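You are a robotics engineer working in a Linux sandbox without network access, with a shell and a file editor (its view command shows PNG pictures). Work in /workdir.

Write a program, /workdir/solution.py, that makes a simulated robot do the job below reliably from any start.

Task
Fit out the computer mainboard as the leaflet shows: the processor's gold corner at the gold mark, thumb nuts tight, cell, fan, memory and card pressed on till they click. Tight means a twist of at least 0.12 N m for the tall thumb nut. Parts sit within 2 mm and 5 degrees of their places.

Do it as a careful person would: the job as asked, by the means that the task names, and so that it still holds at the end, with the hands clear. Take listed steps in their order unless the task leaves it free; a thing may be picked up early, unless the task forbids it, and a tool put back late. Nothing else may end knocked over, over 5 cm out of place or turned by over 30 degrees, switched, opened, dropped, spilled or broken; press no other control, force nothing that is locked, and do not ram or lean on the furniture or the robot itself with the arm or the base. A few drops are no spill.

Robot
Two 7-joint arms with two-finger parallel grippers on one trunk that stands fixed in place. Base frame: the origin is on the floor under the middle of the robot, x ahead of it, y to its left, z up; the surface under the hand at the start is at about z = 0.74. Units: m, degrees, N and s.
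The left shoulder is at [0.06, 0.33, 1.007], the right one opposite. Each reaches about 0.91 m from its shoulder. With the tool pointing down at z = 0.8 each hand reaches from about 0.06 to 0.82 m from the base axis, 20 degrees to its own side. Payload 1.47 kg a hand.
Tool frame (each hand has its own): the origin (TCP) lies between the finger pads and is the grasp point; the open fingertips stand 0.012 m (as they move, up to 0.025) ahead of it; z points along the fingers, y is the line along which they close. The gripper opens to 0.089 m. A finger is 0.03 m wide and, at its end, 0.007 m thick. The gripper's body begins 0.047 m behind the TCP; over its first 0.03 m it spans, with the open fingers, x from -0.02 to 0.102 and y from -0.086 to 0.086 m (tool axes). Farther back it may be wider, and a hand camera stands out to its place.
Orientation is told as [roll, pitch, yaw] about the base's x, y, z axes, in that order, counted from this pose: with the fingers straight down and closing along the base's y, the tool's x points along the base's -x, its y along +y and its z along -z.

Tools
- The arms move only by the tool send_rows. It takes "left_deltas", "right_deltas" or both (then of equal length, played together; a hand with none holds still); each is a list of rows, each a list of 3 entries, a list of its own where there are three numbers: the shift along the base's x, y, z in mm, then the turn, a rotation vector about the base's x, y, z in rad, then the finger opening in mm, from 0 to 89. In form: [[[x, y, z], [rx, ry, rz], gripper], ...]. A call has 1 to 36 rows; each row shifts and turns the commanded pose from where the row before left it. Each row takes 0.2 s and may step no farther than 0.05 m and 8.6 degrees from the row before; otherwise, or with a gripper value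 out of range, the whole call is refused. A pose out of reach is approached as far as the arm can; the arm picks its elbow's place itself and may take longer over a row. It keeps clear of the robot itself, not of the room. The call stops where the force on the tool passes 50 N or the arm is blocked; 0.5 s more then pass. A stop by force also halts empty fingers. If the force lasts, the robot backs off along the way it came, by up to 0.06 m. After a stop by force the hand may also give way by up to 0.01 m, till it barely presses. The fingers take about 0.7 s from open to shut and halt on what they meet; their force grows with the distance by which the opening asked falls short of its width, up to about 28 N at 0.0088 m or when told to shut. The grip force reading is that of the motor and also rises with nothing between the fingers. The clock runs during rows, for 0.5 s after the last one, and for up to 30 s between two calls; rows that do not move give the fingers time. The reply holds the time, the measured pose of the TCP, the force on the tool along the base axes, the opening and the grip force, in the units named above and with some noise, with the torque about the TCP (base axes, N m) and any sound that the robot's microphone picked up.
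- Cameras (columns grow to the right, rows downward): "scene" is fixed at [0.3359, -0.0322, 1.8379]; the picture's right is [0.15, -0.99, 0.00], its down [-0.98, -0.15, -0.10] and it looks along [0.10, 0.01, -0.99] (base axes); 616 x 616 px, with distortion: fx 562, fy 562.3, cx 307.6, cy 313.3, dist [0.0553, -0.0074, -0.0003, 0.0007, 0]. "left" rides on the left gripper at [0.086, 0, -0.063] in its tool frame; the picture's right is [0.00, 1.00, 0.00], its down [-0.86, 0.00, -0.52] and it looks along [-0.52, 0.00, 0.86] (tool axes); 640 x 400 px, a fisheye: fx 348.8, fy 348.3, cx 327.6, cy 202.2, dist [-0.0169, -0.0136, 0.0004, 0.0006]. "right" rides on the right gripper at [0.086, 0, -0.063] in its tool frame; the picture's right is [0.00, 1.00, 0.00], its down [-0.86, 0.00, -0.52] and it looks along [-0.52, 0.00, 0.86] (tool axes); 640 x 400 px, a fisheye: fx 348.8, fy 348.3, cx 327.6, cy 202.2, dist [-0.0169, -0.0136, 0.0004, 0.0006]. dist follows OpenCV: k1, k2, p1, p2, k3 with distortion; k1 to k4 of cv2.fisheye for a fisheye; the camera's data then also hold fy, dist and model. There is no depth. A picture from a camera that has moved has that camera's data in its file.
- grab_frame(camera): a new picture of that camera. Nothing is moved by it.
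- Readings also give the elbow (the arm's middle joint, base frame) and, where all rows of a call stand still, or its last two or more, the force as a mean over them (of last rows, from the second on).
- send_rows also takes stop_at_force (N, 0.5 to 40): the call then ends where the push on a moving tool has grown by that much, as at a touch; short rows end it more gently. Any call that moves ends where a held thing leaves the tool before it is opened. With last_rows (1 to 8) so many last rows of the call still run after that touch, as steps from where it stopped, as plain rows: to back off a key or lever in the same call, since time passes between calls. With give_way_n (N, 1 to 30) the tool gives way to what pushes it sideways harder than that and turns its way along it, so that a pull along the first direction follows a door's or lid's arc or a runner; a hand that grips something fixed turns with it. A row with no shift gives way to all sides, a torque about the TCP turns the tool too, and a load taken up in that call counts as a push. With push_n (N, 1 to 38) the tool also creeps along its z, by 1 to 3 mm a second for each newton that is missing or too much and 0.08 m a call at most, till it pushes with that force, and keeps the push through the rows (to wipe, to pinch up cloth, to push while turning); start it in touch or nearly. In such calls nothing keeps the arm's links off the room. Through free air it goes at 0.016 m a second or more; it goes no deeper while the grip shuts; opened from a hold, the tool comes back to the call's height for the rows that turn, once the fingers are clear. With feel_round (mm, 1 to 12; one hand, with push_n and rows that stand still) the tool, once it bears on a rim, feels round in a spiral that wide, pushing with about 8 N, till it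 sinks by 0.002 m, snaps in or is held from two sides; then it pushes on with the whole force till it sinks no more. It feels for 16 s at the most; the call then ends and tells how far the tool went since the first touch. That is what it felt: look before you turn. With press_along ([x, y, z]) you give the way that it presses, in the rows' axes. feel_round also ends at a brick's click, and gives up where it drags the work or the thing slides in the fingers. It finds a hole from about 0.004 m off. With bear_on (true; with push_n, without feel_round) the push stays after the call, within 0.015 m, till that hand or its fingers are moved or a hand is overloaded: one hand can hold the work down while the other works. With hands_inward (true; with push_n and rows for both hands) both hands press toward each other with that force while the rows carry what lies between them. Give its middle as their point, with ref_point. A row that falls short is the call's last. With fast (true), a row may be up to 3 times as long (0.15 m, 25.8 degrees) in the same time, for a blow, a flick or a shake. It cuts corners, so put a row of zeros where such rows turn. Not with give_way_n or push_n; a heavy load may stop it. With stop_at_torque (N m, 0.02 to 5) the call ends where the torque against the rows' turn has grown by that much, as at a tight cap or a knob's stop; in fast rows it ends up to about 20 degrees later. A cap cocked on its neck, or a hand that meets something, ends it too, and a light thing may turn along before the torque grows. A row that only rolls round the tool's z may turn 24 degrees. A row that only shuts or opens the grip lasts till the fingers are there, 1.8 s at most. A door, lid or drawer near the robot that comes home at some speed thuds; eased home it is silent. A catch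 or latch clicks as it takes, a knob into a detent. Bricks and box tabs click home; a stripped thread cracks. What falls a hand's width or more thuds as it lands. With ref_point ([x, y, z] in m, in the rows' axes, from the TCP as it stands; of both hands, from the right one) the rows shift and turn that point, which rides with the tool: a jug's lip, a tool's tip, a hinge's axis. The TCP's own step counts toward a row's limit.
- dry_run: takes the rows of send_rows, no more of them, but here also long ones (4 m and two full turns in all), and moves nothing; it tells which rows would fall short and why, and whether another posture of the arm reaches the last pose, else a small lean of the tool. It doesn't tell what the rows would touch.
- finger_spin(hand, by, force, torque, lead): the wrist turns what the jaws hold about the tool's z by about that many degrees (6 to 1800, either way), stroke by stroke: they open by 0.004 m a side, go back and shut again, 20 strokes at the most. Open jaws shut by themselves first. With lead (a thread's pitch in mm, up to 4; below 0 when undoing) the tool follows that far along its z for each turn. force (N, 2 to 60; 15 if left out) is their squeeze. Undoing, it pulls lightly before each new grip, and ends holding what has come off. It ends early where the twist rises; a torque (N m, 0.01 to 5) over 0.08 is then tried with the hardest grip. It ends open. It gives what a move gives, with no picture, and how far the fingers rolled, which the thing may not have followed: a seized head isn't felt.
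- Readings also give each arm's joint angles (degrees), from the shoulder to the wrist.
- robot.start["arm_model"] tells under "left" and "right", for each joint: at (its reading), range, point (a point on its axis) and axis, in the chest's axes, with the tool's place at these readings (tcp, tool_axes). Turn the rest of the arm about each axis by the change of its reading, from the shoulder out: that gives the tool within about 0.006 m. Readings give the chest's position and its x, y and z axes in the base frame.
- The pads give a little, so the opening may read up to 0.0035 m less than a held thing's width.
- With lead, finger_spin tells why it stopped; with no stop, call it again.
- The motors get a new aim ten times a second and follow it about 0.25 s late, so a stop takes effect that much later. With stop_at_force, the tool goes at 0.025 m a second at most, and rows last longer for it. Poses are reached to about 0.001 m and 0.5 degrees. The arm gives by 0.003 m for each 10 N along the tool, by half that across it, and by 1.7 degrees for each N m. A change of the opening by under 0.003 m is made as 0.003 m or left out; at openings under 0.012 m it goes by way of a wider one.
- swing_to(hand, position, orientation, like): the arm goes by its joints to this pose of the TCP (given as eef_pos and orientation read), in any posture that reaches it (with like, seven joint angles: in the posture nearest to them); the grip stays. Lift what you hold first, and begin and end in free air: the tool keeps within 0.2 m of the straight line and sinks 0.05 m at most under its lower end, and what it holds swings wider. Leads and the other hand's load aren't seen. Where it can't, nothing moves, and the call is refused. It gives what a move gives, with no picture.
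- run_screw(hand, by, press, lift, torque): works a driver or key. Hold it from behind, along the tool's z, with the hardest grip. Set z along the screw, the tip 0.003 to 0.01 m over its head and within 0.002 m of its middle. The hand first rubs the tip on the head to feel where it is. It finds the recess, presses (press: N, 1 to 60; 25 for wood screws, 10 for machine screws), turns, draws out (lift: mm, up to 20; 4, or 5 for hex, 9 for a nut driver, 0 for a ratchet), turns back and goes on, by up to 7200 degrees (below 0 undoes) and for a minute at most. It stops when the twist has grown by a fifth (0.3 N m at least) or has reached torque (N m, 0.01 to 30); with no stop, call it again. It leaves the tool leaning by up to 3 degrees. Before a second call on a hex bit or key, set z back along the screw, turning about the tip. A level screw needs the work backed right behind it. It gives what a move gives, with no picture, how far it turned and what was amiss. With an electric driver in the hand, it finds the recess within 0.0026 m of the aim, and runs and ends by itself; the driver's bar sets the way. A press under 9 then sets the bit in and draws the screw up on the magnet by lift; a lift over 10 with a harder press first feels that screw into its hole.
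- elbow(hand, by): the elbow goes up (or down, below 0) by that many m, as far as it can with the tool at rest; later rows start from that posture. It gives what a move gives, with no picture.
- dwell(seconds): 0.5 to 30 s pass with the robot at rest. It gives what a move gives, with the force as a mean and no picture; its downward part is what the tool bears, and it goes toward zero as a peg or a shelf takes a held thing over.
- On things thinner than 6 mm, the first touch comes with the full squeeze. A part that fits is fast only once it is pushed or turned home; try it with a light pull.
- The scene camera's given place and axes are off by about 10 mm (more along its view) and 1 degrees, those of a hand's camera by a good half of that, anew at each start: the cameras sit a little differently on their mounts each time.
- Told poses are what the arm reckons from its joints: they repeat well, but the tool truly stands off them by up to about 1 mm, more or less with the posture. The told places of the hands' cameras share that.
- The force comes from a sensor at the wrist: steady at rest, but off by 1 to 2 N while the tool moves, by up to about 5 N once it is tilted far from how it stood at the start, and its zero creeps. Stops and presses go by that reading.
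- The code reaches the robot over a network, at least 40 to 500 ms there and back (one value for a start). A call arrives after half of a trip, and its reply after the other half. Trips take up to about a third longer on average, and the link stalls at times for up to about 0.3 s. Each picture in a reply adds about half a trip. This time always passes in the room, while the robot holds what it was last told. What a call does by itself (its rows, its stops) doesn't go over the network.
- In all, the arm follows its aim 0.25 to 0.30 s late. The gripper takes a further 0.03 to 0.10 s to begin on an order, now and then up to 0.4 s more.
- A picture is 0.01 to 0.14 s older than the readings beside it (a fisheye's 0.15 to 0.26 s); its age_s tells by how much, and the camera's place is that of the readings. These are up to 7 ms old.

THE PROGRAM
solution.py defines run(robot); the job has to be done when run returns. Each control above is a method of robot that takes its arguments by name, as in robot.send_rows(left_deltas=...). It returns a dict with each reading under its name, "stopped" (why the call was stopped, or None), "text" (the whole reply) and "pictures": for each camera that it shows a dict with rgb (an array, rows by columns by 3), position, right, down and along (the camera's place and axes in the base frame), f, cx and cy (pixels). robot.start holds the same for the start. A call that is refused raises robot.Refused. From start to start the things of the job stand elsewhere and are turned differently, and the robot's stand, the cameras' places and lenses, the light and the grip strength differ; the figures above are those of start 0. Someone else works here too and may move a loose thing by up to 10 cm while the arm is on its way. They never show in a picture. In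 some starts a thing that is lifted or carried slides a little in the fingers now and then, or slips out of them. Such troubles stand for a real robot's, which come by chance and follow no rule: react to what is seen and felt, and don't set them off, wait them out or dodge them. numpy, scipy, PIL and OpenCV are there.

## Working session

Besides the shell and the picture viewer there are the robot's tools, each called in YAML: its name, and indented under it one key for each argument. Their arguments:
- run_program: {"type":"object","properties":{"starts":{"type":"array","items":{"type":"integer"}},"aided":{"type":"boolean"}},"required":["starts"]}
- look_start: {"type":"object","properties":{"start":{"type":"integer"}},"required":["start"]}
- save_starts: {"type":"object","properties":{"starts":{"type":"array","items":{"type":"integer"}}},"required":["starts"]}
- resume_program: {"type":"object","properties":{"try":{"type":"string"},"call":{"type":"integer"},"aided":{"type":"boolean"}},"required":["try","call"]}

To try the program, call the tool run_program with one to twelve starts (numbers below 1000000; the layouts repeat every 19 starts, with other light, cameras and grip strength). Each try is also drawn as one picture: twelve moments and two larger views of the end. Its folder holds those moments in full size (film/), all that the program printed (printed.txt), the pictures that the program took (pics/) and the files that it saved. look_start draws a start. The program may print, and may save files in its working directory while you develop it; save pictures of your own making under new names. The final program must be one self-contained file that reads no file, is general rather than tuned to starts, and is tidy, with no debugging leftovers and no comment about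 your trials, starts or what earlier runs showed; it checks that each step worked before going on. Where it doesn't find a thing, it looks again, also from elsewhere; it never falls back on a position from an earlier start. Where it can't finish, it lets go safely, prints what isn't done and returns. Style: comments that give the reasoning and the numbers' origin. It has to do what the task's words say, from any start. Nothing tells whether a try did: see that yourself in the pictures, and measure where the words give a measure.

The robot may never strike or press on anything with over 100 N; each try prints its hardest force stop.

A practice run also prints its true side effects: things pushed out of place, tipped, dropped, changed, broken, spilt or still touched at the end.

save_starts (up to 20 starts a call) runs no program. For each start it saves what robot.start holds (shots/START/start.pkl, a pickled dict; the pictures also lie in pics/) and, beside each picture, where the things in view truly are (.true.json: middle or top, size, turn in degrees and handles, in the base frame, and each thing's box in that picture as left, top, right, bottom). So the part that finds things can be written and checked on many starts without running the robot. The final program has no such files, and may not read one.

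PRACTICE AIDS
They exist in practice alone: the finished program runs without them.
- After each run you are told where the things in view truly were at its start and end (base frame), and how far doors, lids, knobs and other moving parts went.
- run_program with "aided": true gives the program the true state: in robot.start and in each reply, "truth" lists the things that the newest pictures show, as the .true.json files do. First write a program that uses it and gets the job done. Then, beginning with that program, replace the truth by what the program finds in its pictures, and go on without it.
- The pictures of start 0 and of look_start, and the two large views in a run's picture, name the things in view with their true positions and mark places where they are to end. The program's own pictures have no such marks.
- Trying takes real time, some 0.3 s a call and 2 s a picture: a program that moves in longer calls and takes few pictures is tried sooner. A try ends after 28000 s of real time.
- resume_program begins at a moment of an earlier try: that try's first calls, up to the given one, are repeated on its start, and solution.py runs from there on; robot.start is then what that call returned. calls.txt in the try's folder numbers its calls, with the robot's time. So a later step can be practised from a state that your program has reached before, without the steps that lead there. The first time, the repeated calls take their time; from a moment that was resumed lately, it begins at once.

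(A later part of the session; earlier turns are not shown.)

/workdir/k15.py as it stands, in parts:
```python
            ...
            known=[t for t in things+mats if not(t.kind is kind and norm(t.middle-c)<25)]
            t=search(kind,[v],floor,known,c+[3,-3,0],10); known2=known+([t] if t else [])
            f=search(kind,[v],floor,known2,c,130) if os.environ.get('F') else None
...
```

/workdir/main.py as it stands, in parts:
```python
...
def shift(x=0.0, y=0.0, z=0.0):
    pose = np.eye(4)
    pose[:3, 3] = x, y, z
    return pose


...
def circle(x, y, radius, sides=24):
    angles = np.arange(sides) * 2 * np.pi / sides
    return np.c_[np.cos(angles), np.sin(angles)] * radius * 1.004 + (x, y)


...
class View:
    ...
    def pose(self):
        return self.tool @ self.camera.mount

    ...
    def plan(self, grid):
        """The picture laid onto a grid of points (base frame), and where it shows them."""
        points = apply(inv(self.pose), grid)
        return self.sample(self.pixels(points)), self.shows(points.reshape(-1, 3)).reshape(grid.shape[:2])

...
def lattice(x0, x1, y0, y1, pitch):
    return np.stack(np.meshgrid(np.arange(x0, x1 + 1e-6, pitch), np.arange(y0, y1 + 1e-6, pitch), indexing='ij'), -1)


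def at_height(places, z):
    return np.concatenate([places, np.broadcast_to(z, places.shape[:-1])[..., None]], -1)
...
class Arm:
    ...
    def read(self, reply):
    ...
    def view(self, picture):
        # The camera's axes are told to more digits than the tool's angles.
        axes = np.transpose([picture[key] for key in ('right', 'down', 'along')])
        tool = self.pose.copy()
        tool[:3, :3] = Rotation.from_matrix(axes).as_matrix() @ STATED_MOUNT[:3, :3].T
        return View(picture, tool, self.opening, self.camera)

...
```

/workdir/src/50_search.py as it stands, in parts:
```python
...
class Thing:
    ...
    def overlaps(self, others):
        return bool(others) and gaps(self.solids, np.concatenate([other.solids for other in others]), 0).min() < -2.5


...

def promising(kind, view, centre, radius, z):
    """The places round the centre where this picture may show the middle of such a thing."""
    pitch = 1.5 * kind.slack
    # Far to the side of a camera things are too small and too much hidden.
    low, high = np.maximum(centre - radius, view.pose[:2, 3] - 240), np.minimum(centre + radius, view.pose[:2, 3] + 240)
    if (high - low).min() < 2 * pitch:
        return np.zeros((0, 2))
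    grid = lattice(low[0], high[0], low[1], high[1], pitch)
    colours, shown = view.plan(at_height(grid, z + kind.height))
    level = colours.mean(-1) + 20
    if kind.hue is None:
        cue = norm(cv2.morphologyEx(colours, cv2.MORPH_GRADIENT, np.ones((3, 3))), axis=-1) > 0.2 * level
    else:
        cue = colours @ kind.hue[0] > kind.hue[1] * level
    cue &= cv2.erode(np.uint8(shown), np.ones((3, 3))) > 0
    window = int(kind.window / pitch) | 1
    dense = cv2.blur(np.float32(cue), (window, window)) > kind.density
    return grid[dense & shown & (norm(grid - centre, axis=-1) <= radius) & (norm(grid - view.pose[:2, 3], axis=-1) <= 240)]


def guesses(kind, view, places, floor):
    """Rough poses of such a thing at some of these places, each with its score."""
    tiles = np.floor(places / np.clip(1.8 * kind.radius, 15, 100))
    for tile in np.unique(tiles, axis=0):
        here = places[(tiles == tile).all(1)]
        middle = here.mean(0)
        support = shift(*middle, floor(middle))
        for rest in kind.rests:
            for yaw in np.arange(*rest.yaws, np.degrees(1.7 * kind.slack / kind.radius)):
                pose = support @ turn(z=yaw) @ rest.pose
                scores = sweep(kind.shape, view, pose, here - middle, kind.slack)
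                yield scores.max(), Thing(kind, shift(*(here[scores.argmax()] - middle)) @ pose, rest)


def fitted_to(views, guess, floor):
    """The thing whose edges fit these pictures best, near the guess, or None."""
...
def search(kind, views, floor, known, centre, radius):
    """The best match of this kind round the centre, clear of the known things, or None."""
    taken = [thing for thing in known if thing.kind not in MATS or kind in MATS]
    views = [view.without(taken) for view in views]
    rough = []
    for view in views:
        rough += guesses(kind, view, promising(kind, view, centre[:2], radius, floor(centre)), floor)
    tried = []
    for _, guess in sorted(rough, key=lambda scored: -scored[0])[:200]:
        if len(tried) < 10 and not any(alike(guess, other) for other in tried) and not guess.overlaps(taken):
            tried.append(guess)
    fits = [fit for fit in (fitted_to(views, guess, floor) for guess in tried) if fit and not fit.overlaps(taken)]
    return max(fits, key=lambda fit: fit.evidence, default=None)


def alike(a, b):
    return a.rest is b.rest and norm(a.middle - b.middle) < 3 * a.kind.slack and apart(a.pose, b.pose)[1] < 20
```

View /workdir/v/a.png

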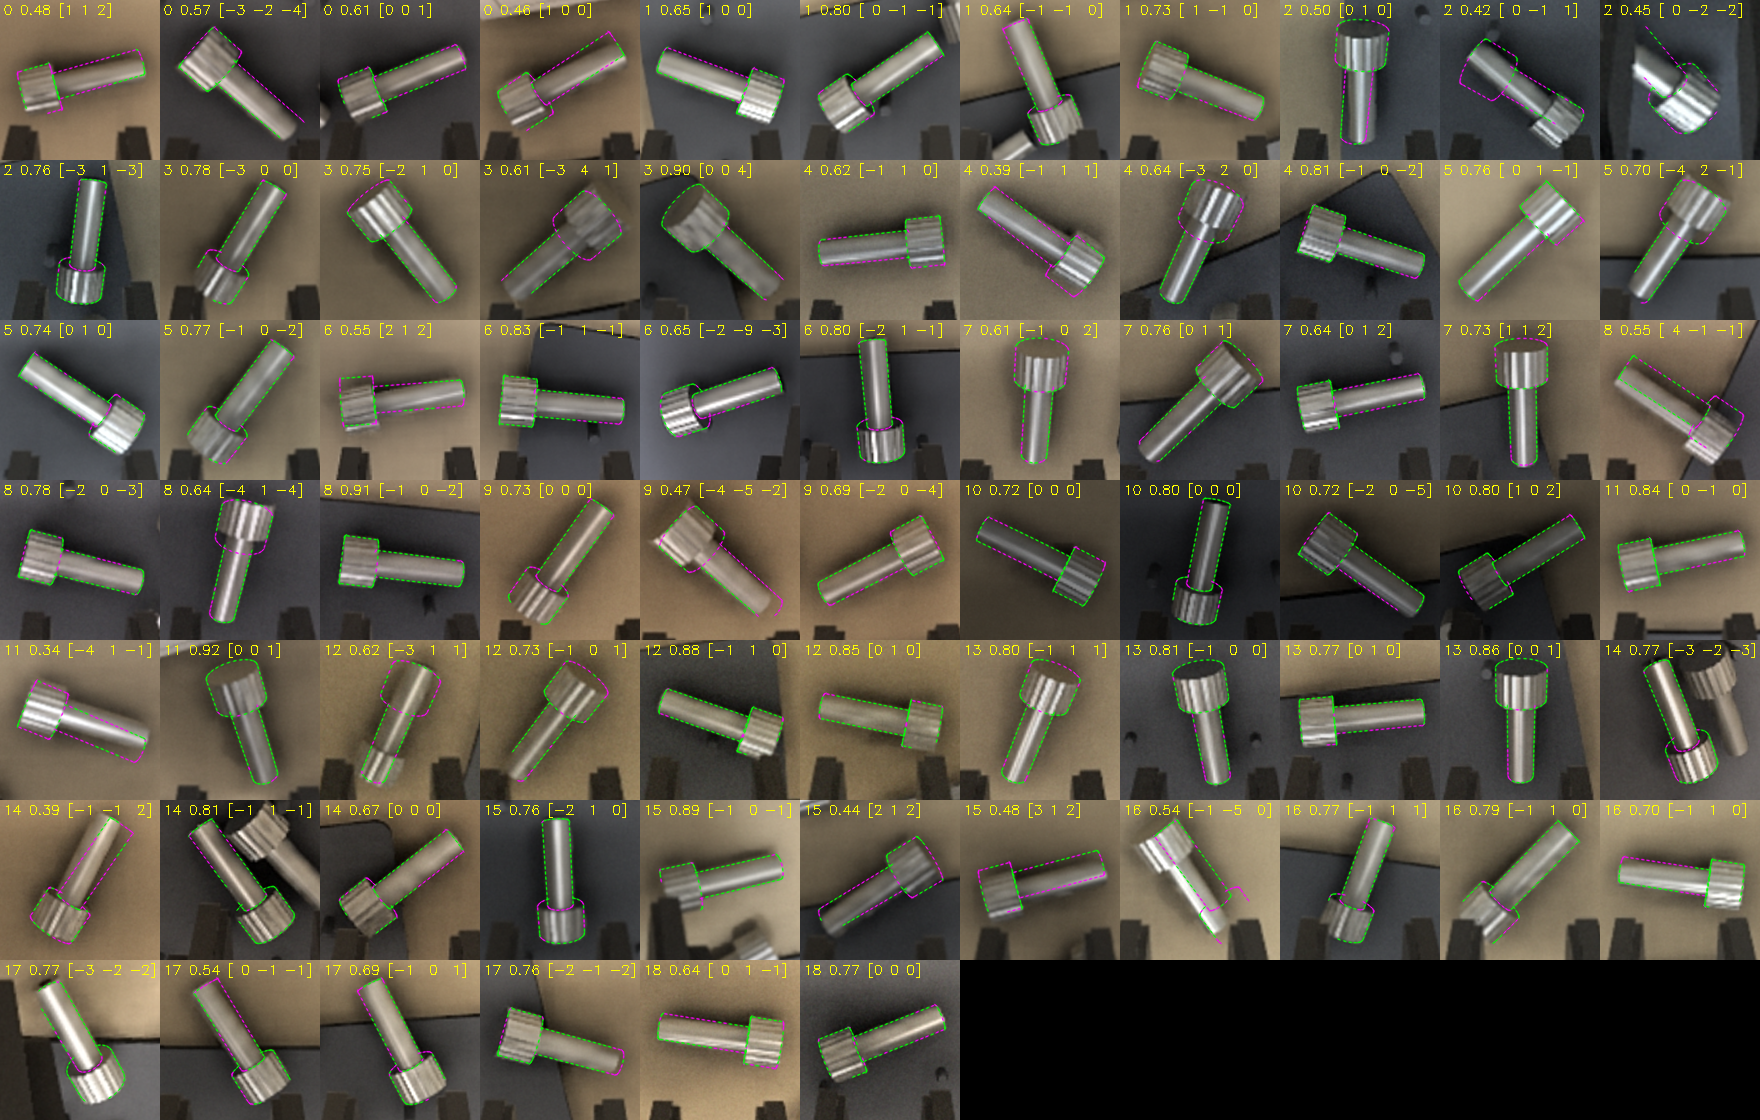

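```bash
cd /workdir; python - <<'E'
p='src/50_search.py'; s=open(p).read()
a=s.index("def promising"); b=s.index("def guesses")
s=s[:a]+'''SIDEWAYS = 240  # farther to the side of a camera, things are too small and too much hidden


def promising(kind, view, centre, radius, z):
    """The places round the centre where this picture may show the middle of such a thing."""
    pitch, eye = 1.5 * kind.slack, view.pose[:2, 3]
    if norm(centre - eye) > radius + SIDEWAYS:
        return np.zeros((0, 2))
    low = np.maximum(centre - radius, eye - SIDEWAYS) - kind.window
    high = np.minimum(centre + radius, eye + SIDEWAYS) + kind.window
    grid = lattice(low[0], high[0], low[1], high[1], pitch)
    colours, shown = view.plan(at_height(grid, z + kind.height))
    level = colours.mean(-1) + 20
    if kind.hue is None:
        cue = norm(cv2.morphologyEx(colours, cv2.MORPH_GRADIENT, np.ones((3, 3))), axis=-1) > 0.2 * level
    else:
        cue = colours @ kind.hue[0] > kind.hue[1] * level
    cue &= cv2.erode(np.uint8(shown), np.ones((3, 3))) > 0
    window = int(kind.window / pitch) | 1
    dense = cv2.blur(np.float32(cue), (window, window)) > kind.density
    return grid[(dense | (radius < 15)) & shown & (norm(grid - centre, axis=-1) <= radius) & (norm(grid - eye, axis=-1) <= SIDEWAYS)]


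'''+s[b:]
a=s.index("    fits = [fit for fit in (fitted_to"); b=s.index("def alike")
s=s[:a]+'''
    def best(candidates):
        fits = (fitted_to(views, guess, floor) for guess in candidates)
        return max((fit for fit in fits if fit and not fit.overlaps(taken)), key=lambda fit: fit.evidence, default=None)

    # A fit can catch on a highlight or a shadow, so it is begun again from all round.
    found = best(tried)
    if found:
        nudges = 0.8 * kind.slack * circle(0, 0, 1, 6)
        found = best([found] + [Thing(kind, shift(*nudge) @ found.pose, found.rest) for nudge in nudges]) or found
    return found


'''+s[b:]
open(p,'w').write(s)
s=open('k15.py').read()
s=s.replace("t=search(kind,[v],floor,known,c+[3,-3,0],10)","W=[v]+[w for w in S if w.hand==v.hand and any(norm(np.multiply(u['centre'],1000)-c)<2 for u in w.truth)]; t=search(kind,W,floor,known,c+[3,-3,0],10)")
open('k15.py','w').write(s)
E
export OMP_NUM_THREADS=1; (python k15.py cell,processor,card,stick $(seq 0 18) > /tmp/o1; cp v/a.png v/b.png) & python k15.py nut $(seq 0 18) >/tmp/o2; cp v/a.png v/c.png; wait; cat /tmp/o1 /tmp/o2
```

```text
0 essor 0.76 [0 0 1]; cell 0.92 [0 0 0]; stick 0.50 [0 0 2]; stick 0.49 [-1 2 0]; card 0.74 [-1 0 1]
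1 essor 0.81 [0 0 1]; cell 0.95 [0 0 0]; stick 0.58 [0 0 0]; stick 0.64 [0 -1 0]; card 0.63 [1 -1 1]
2 essor 0.76 [-1 1 -1]; cell 0.63 [0 1 0]; stick 0.63 [1 2 0]; stick 0.63 [0 2 -1]; card 0.83 [0 1 2]
3 essor 0.53 [0 0 2]; cell 0.79 [-1 1 1]; stick 0.64 [0 0 2]; stick 0.59 [0 0 1]; card 0.77 [0 0 2]
4 essor 0.58 [-1 0 1]; cell 0.93 [0 0 1]; stick 0.61 [-1 1 0]; stick 0.56 [1 1 0]; card 0.75 [1 1 0]
5 essor 0.85 [-1 0 0]; cell 0.99 [-1 0 -1]; stick 0.66 [0 1 1]; stick 0.69 [0 1 0]; card 0.68 [0 1 1]
6 essor 0.79 [0 1 1]; cell 0.90 [-1 1 0]; stick 0.57 [0 0 1]; stick 0.60 [0 0 0]; card 0.72 [1 0 0]
7 essor 0.79 [0 1 3]; cell 0.70 [-1 1 1]; stick 0.54 [0 -2 4]; stick 0.43 [2 0 0]; card 0.77 [1 0 1]
8 essor 0.85 [0 0 1]; cell 0.96 [0 0 0]; stick 0.55 [-1 -2 -2]; stick 0.55 [0 -1 -2]; card 0.66 [1 1 -1]
9 essor 0.83 [0 -1 2]; cell 0.97 [0 0 0]; stick 0.84 [-2 2 0]; stick 0.62 [-1 6 6]; card 0.43 [0 7 -8]
10 essor 0.84 [0 0 0]; cell 0.99 [0 -1 -1]; stick 0.65 [1 -1 2]; stick 0.67 [1 -1 1]; card 0.78 [1 -2 1]
11 essor 0.78 [0 0 1]; cell 0.99 [0 0 0]; stick 0.67 [0 -1 0]; stick 0.62 [0 0 0]; card 0.78 [0 0 0]
12 essor 0.81 [0 0 1]; cell 0.98 [0 0 0]; stick 0.64 [0 -1 0]; stick 0.57 [0 -1 0]; card 0.74 [0 -1 1]
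13 essor 0.67 [0 0 2]; cell 0.81 [-1 0 1]; stick 0.65 [0 2 0]; stick 0.59 [1 1 0]; card 0.86 [0 1 1]
14 essor 0.89 [0 0 0]; cell 1.00 [0 0 0]; stick 0.73 [0 -3 3]; stick 0.67 [1 -1 0]; card 0.67 [0 -1 0]
15 essor 0.73 [0 0 2]; cell 0.95 [1 0 1]; stick 0.58 [0 0 0]; stick 0.58 [0 -1 0]; card 0.65 [1 0 1]
16 essor 0.60 [0 1 2]; cell 0.90 [0 1 0]; stick 0.49 [-3 1 1]; stick 0.47 [-1 0 1]; card 0.62 [-2 1 -1]
17 essor 0.62 [0 0 1]; cell 0.63 [0 0 -1]; stick 0.62 [0 0 0]; stick 0.67 [1 0 -1]; card 0.74 [0 0 0]
18 essor 0.80 [0 0 0]; cell 0.91 [0 0 -1]; stick 0.57 [0 0 1]; stick 0.62 [0 0 1]; card 0.78 [-1 -1 -1]
0 b nut 0.63 [0 0 1]; b nut 0.59 [-1 0 -3]; b nut 0.54 [-1 0 0]; b nut 0.64 [0 0 1]
1 b nut 0.56 [-1 -1 -3]; b nut 0.66 [0 -1 0]; b nut 0.69 [0 0 0]; b nut 0.61 [1 -1 0]
2 b nut 0.61 [0 2 -1]; b nut 0.54 [-1 1 -3]; b nut 0.59 [-1 2 -1]; b nut 0.64 [-1 0 -6]
3 b nut 0.72 [-2 0 2]; b nut 0.63 [-1 1 0]; b nut 0.66 [0 0 1]; b nut 0.63 [0 1 4]
4 b nut 0.59 [1 1 1]; b nut 0.56 [1 -2 -1]; b nut 0.58 [1 2 0]; b nut 0.58 [-1 0 -1]
5 b nut 0.58 [0 1 1]; b nut 0.61 [0 0 0]; b nut 0.64 [0 1 -1]; b nut 0.68 [0 0 0]
6 b nut 0.60 [-1 0 -1]; b nut 0.57 [-1 1 -1]; b nut 0.65 [-2 -9 -3]; b nut 0.76 [0 1 1]
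7 b nut 0.65 [-1 1 1]; b nut 0.44 [-4 -3 4]; b nut 0.59 [1 1 3]; b nut 0.62 [0 1 1]
8 b nut 0.62 [0 0 0]; b nut 0.66 [0 1 -1]; b nut 0.55 [0 0 -3]; b nut 0.64 [-1 0 0]
9 b nut 0.59 [-1 -5 2]; b nut 0.51 [-1 -1 0]; b nut 0.69 [0 -1 1]; b nut 0.65 [1 0 1]
10 b nut 0.59 [0 0 0]; b nut 0.55 [0 0 -1]; b nut 0.58 [-1 0 -4]; b nut 0.71 [0 0 0]
11 b nut 0.73 [-1 0 -2]; b nut 0.75 [0 0 1]; b nut 0.68 [-1 0 0]; b nut 0.75 [0 0 0]
12 b nut 0.65 [-1 0 2]; b nut 0.73 [0 0 1]; b nut 0.69 [-1 1 0]; b nut 0.62 [0 1 0]
13 b nut 0.64 [-1 0 1]; b nut 0.58 [-1 1 -2]; b nut 0.62 [2 0 0]; b nut 0.65 [1 0 2]
14 b nut 0.83 [0 1 1]; b nut 0.68 [0 1 1]; b nut 0.83 [-1 1 -1]; b nut 0.75 [0 0 1]
15 b nut 0.69 [0 0 2]; b nut 0.62 [0 1 1]; b nut 0.65 [0 0 1]; b nut 0.56 [2 2 1]
16 b nut 0.51 [2 1 -1]; b nut 0.70 [0 1 2]; b nut 0.63 [0 2 3]; b nut 0.58 [-1 1 0]
17 b nut 0.68 [-1 -1 -2]; b nut 0.58 [-1 0 -1]; b nut 0.59 [0 0 2]; b nut 0.60 [-2 -1 -1]
18 b nut 0.72 [-1 0 -1]; b nut 0.87 [0 0 0]; b nut 0.79 [0 0 0]; b nut 0.66 [-1 1 -1]
```

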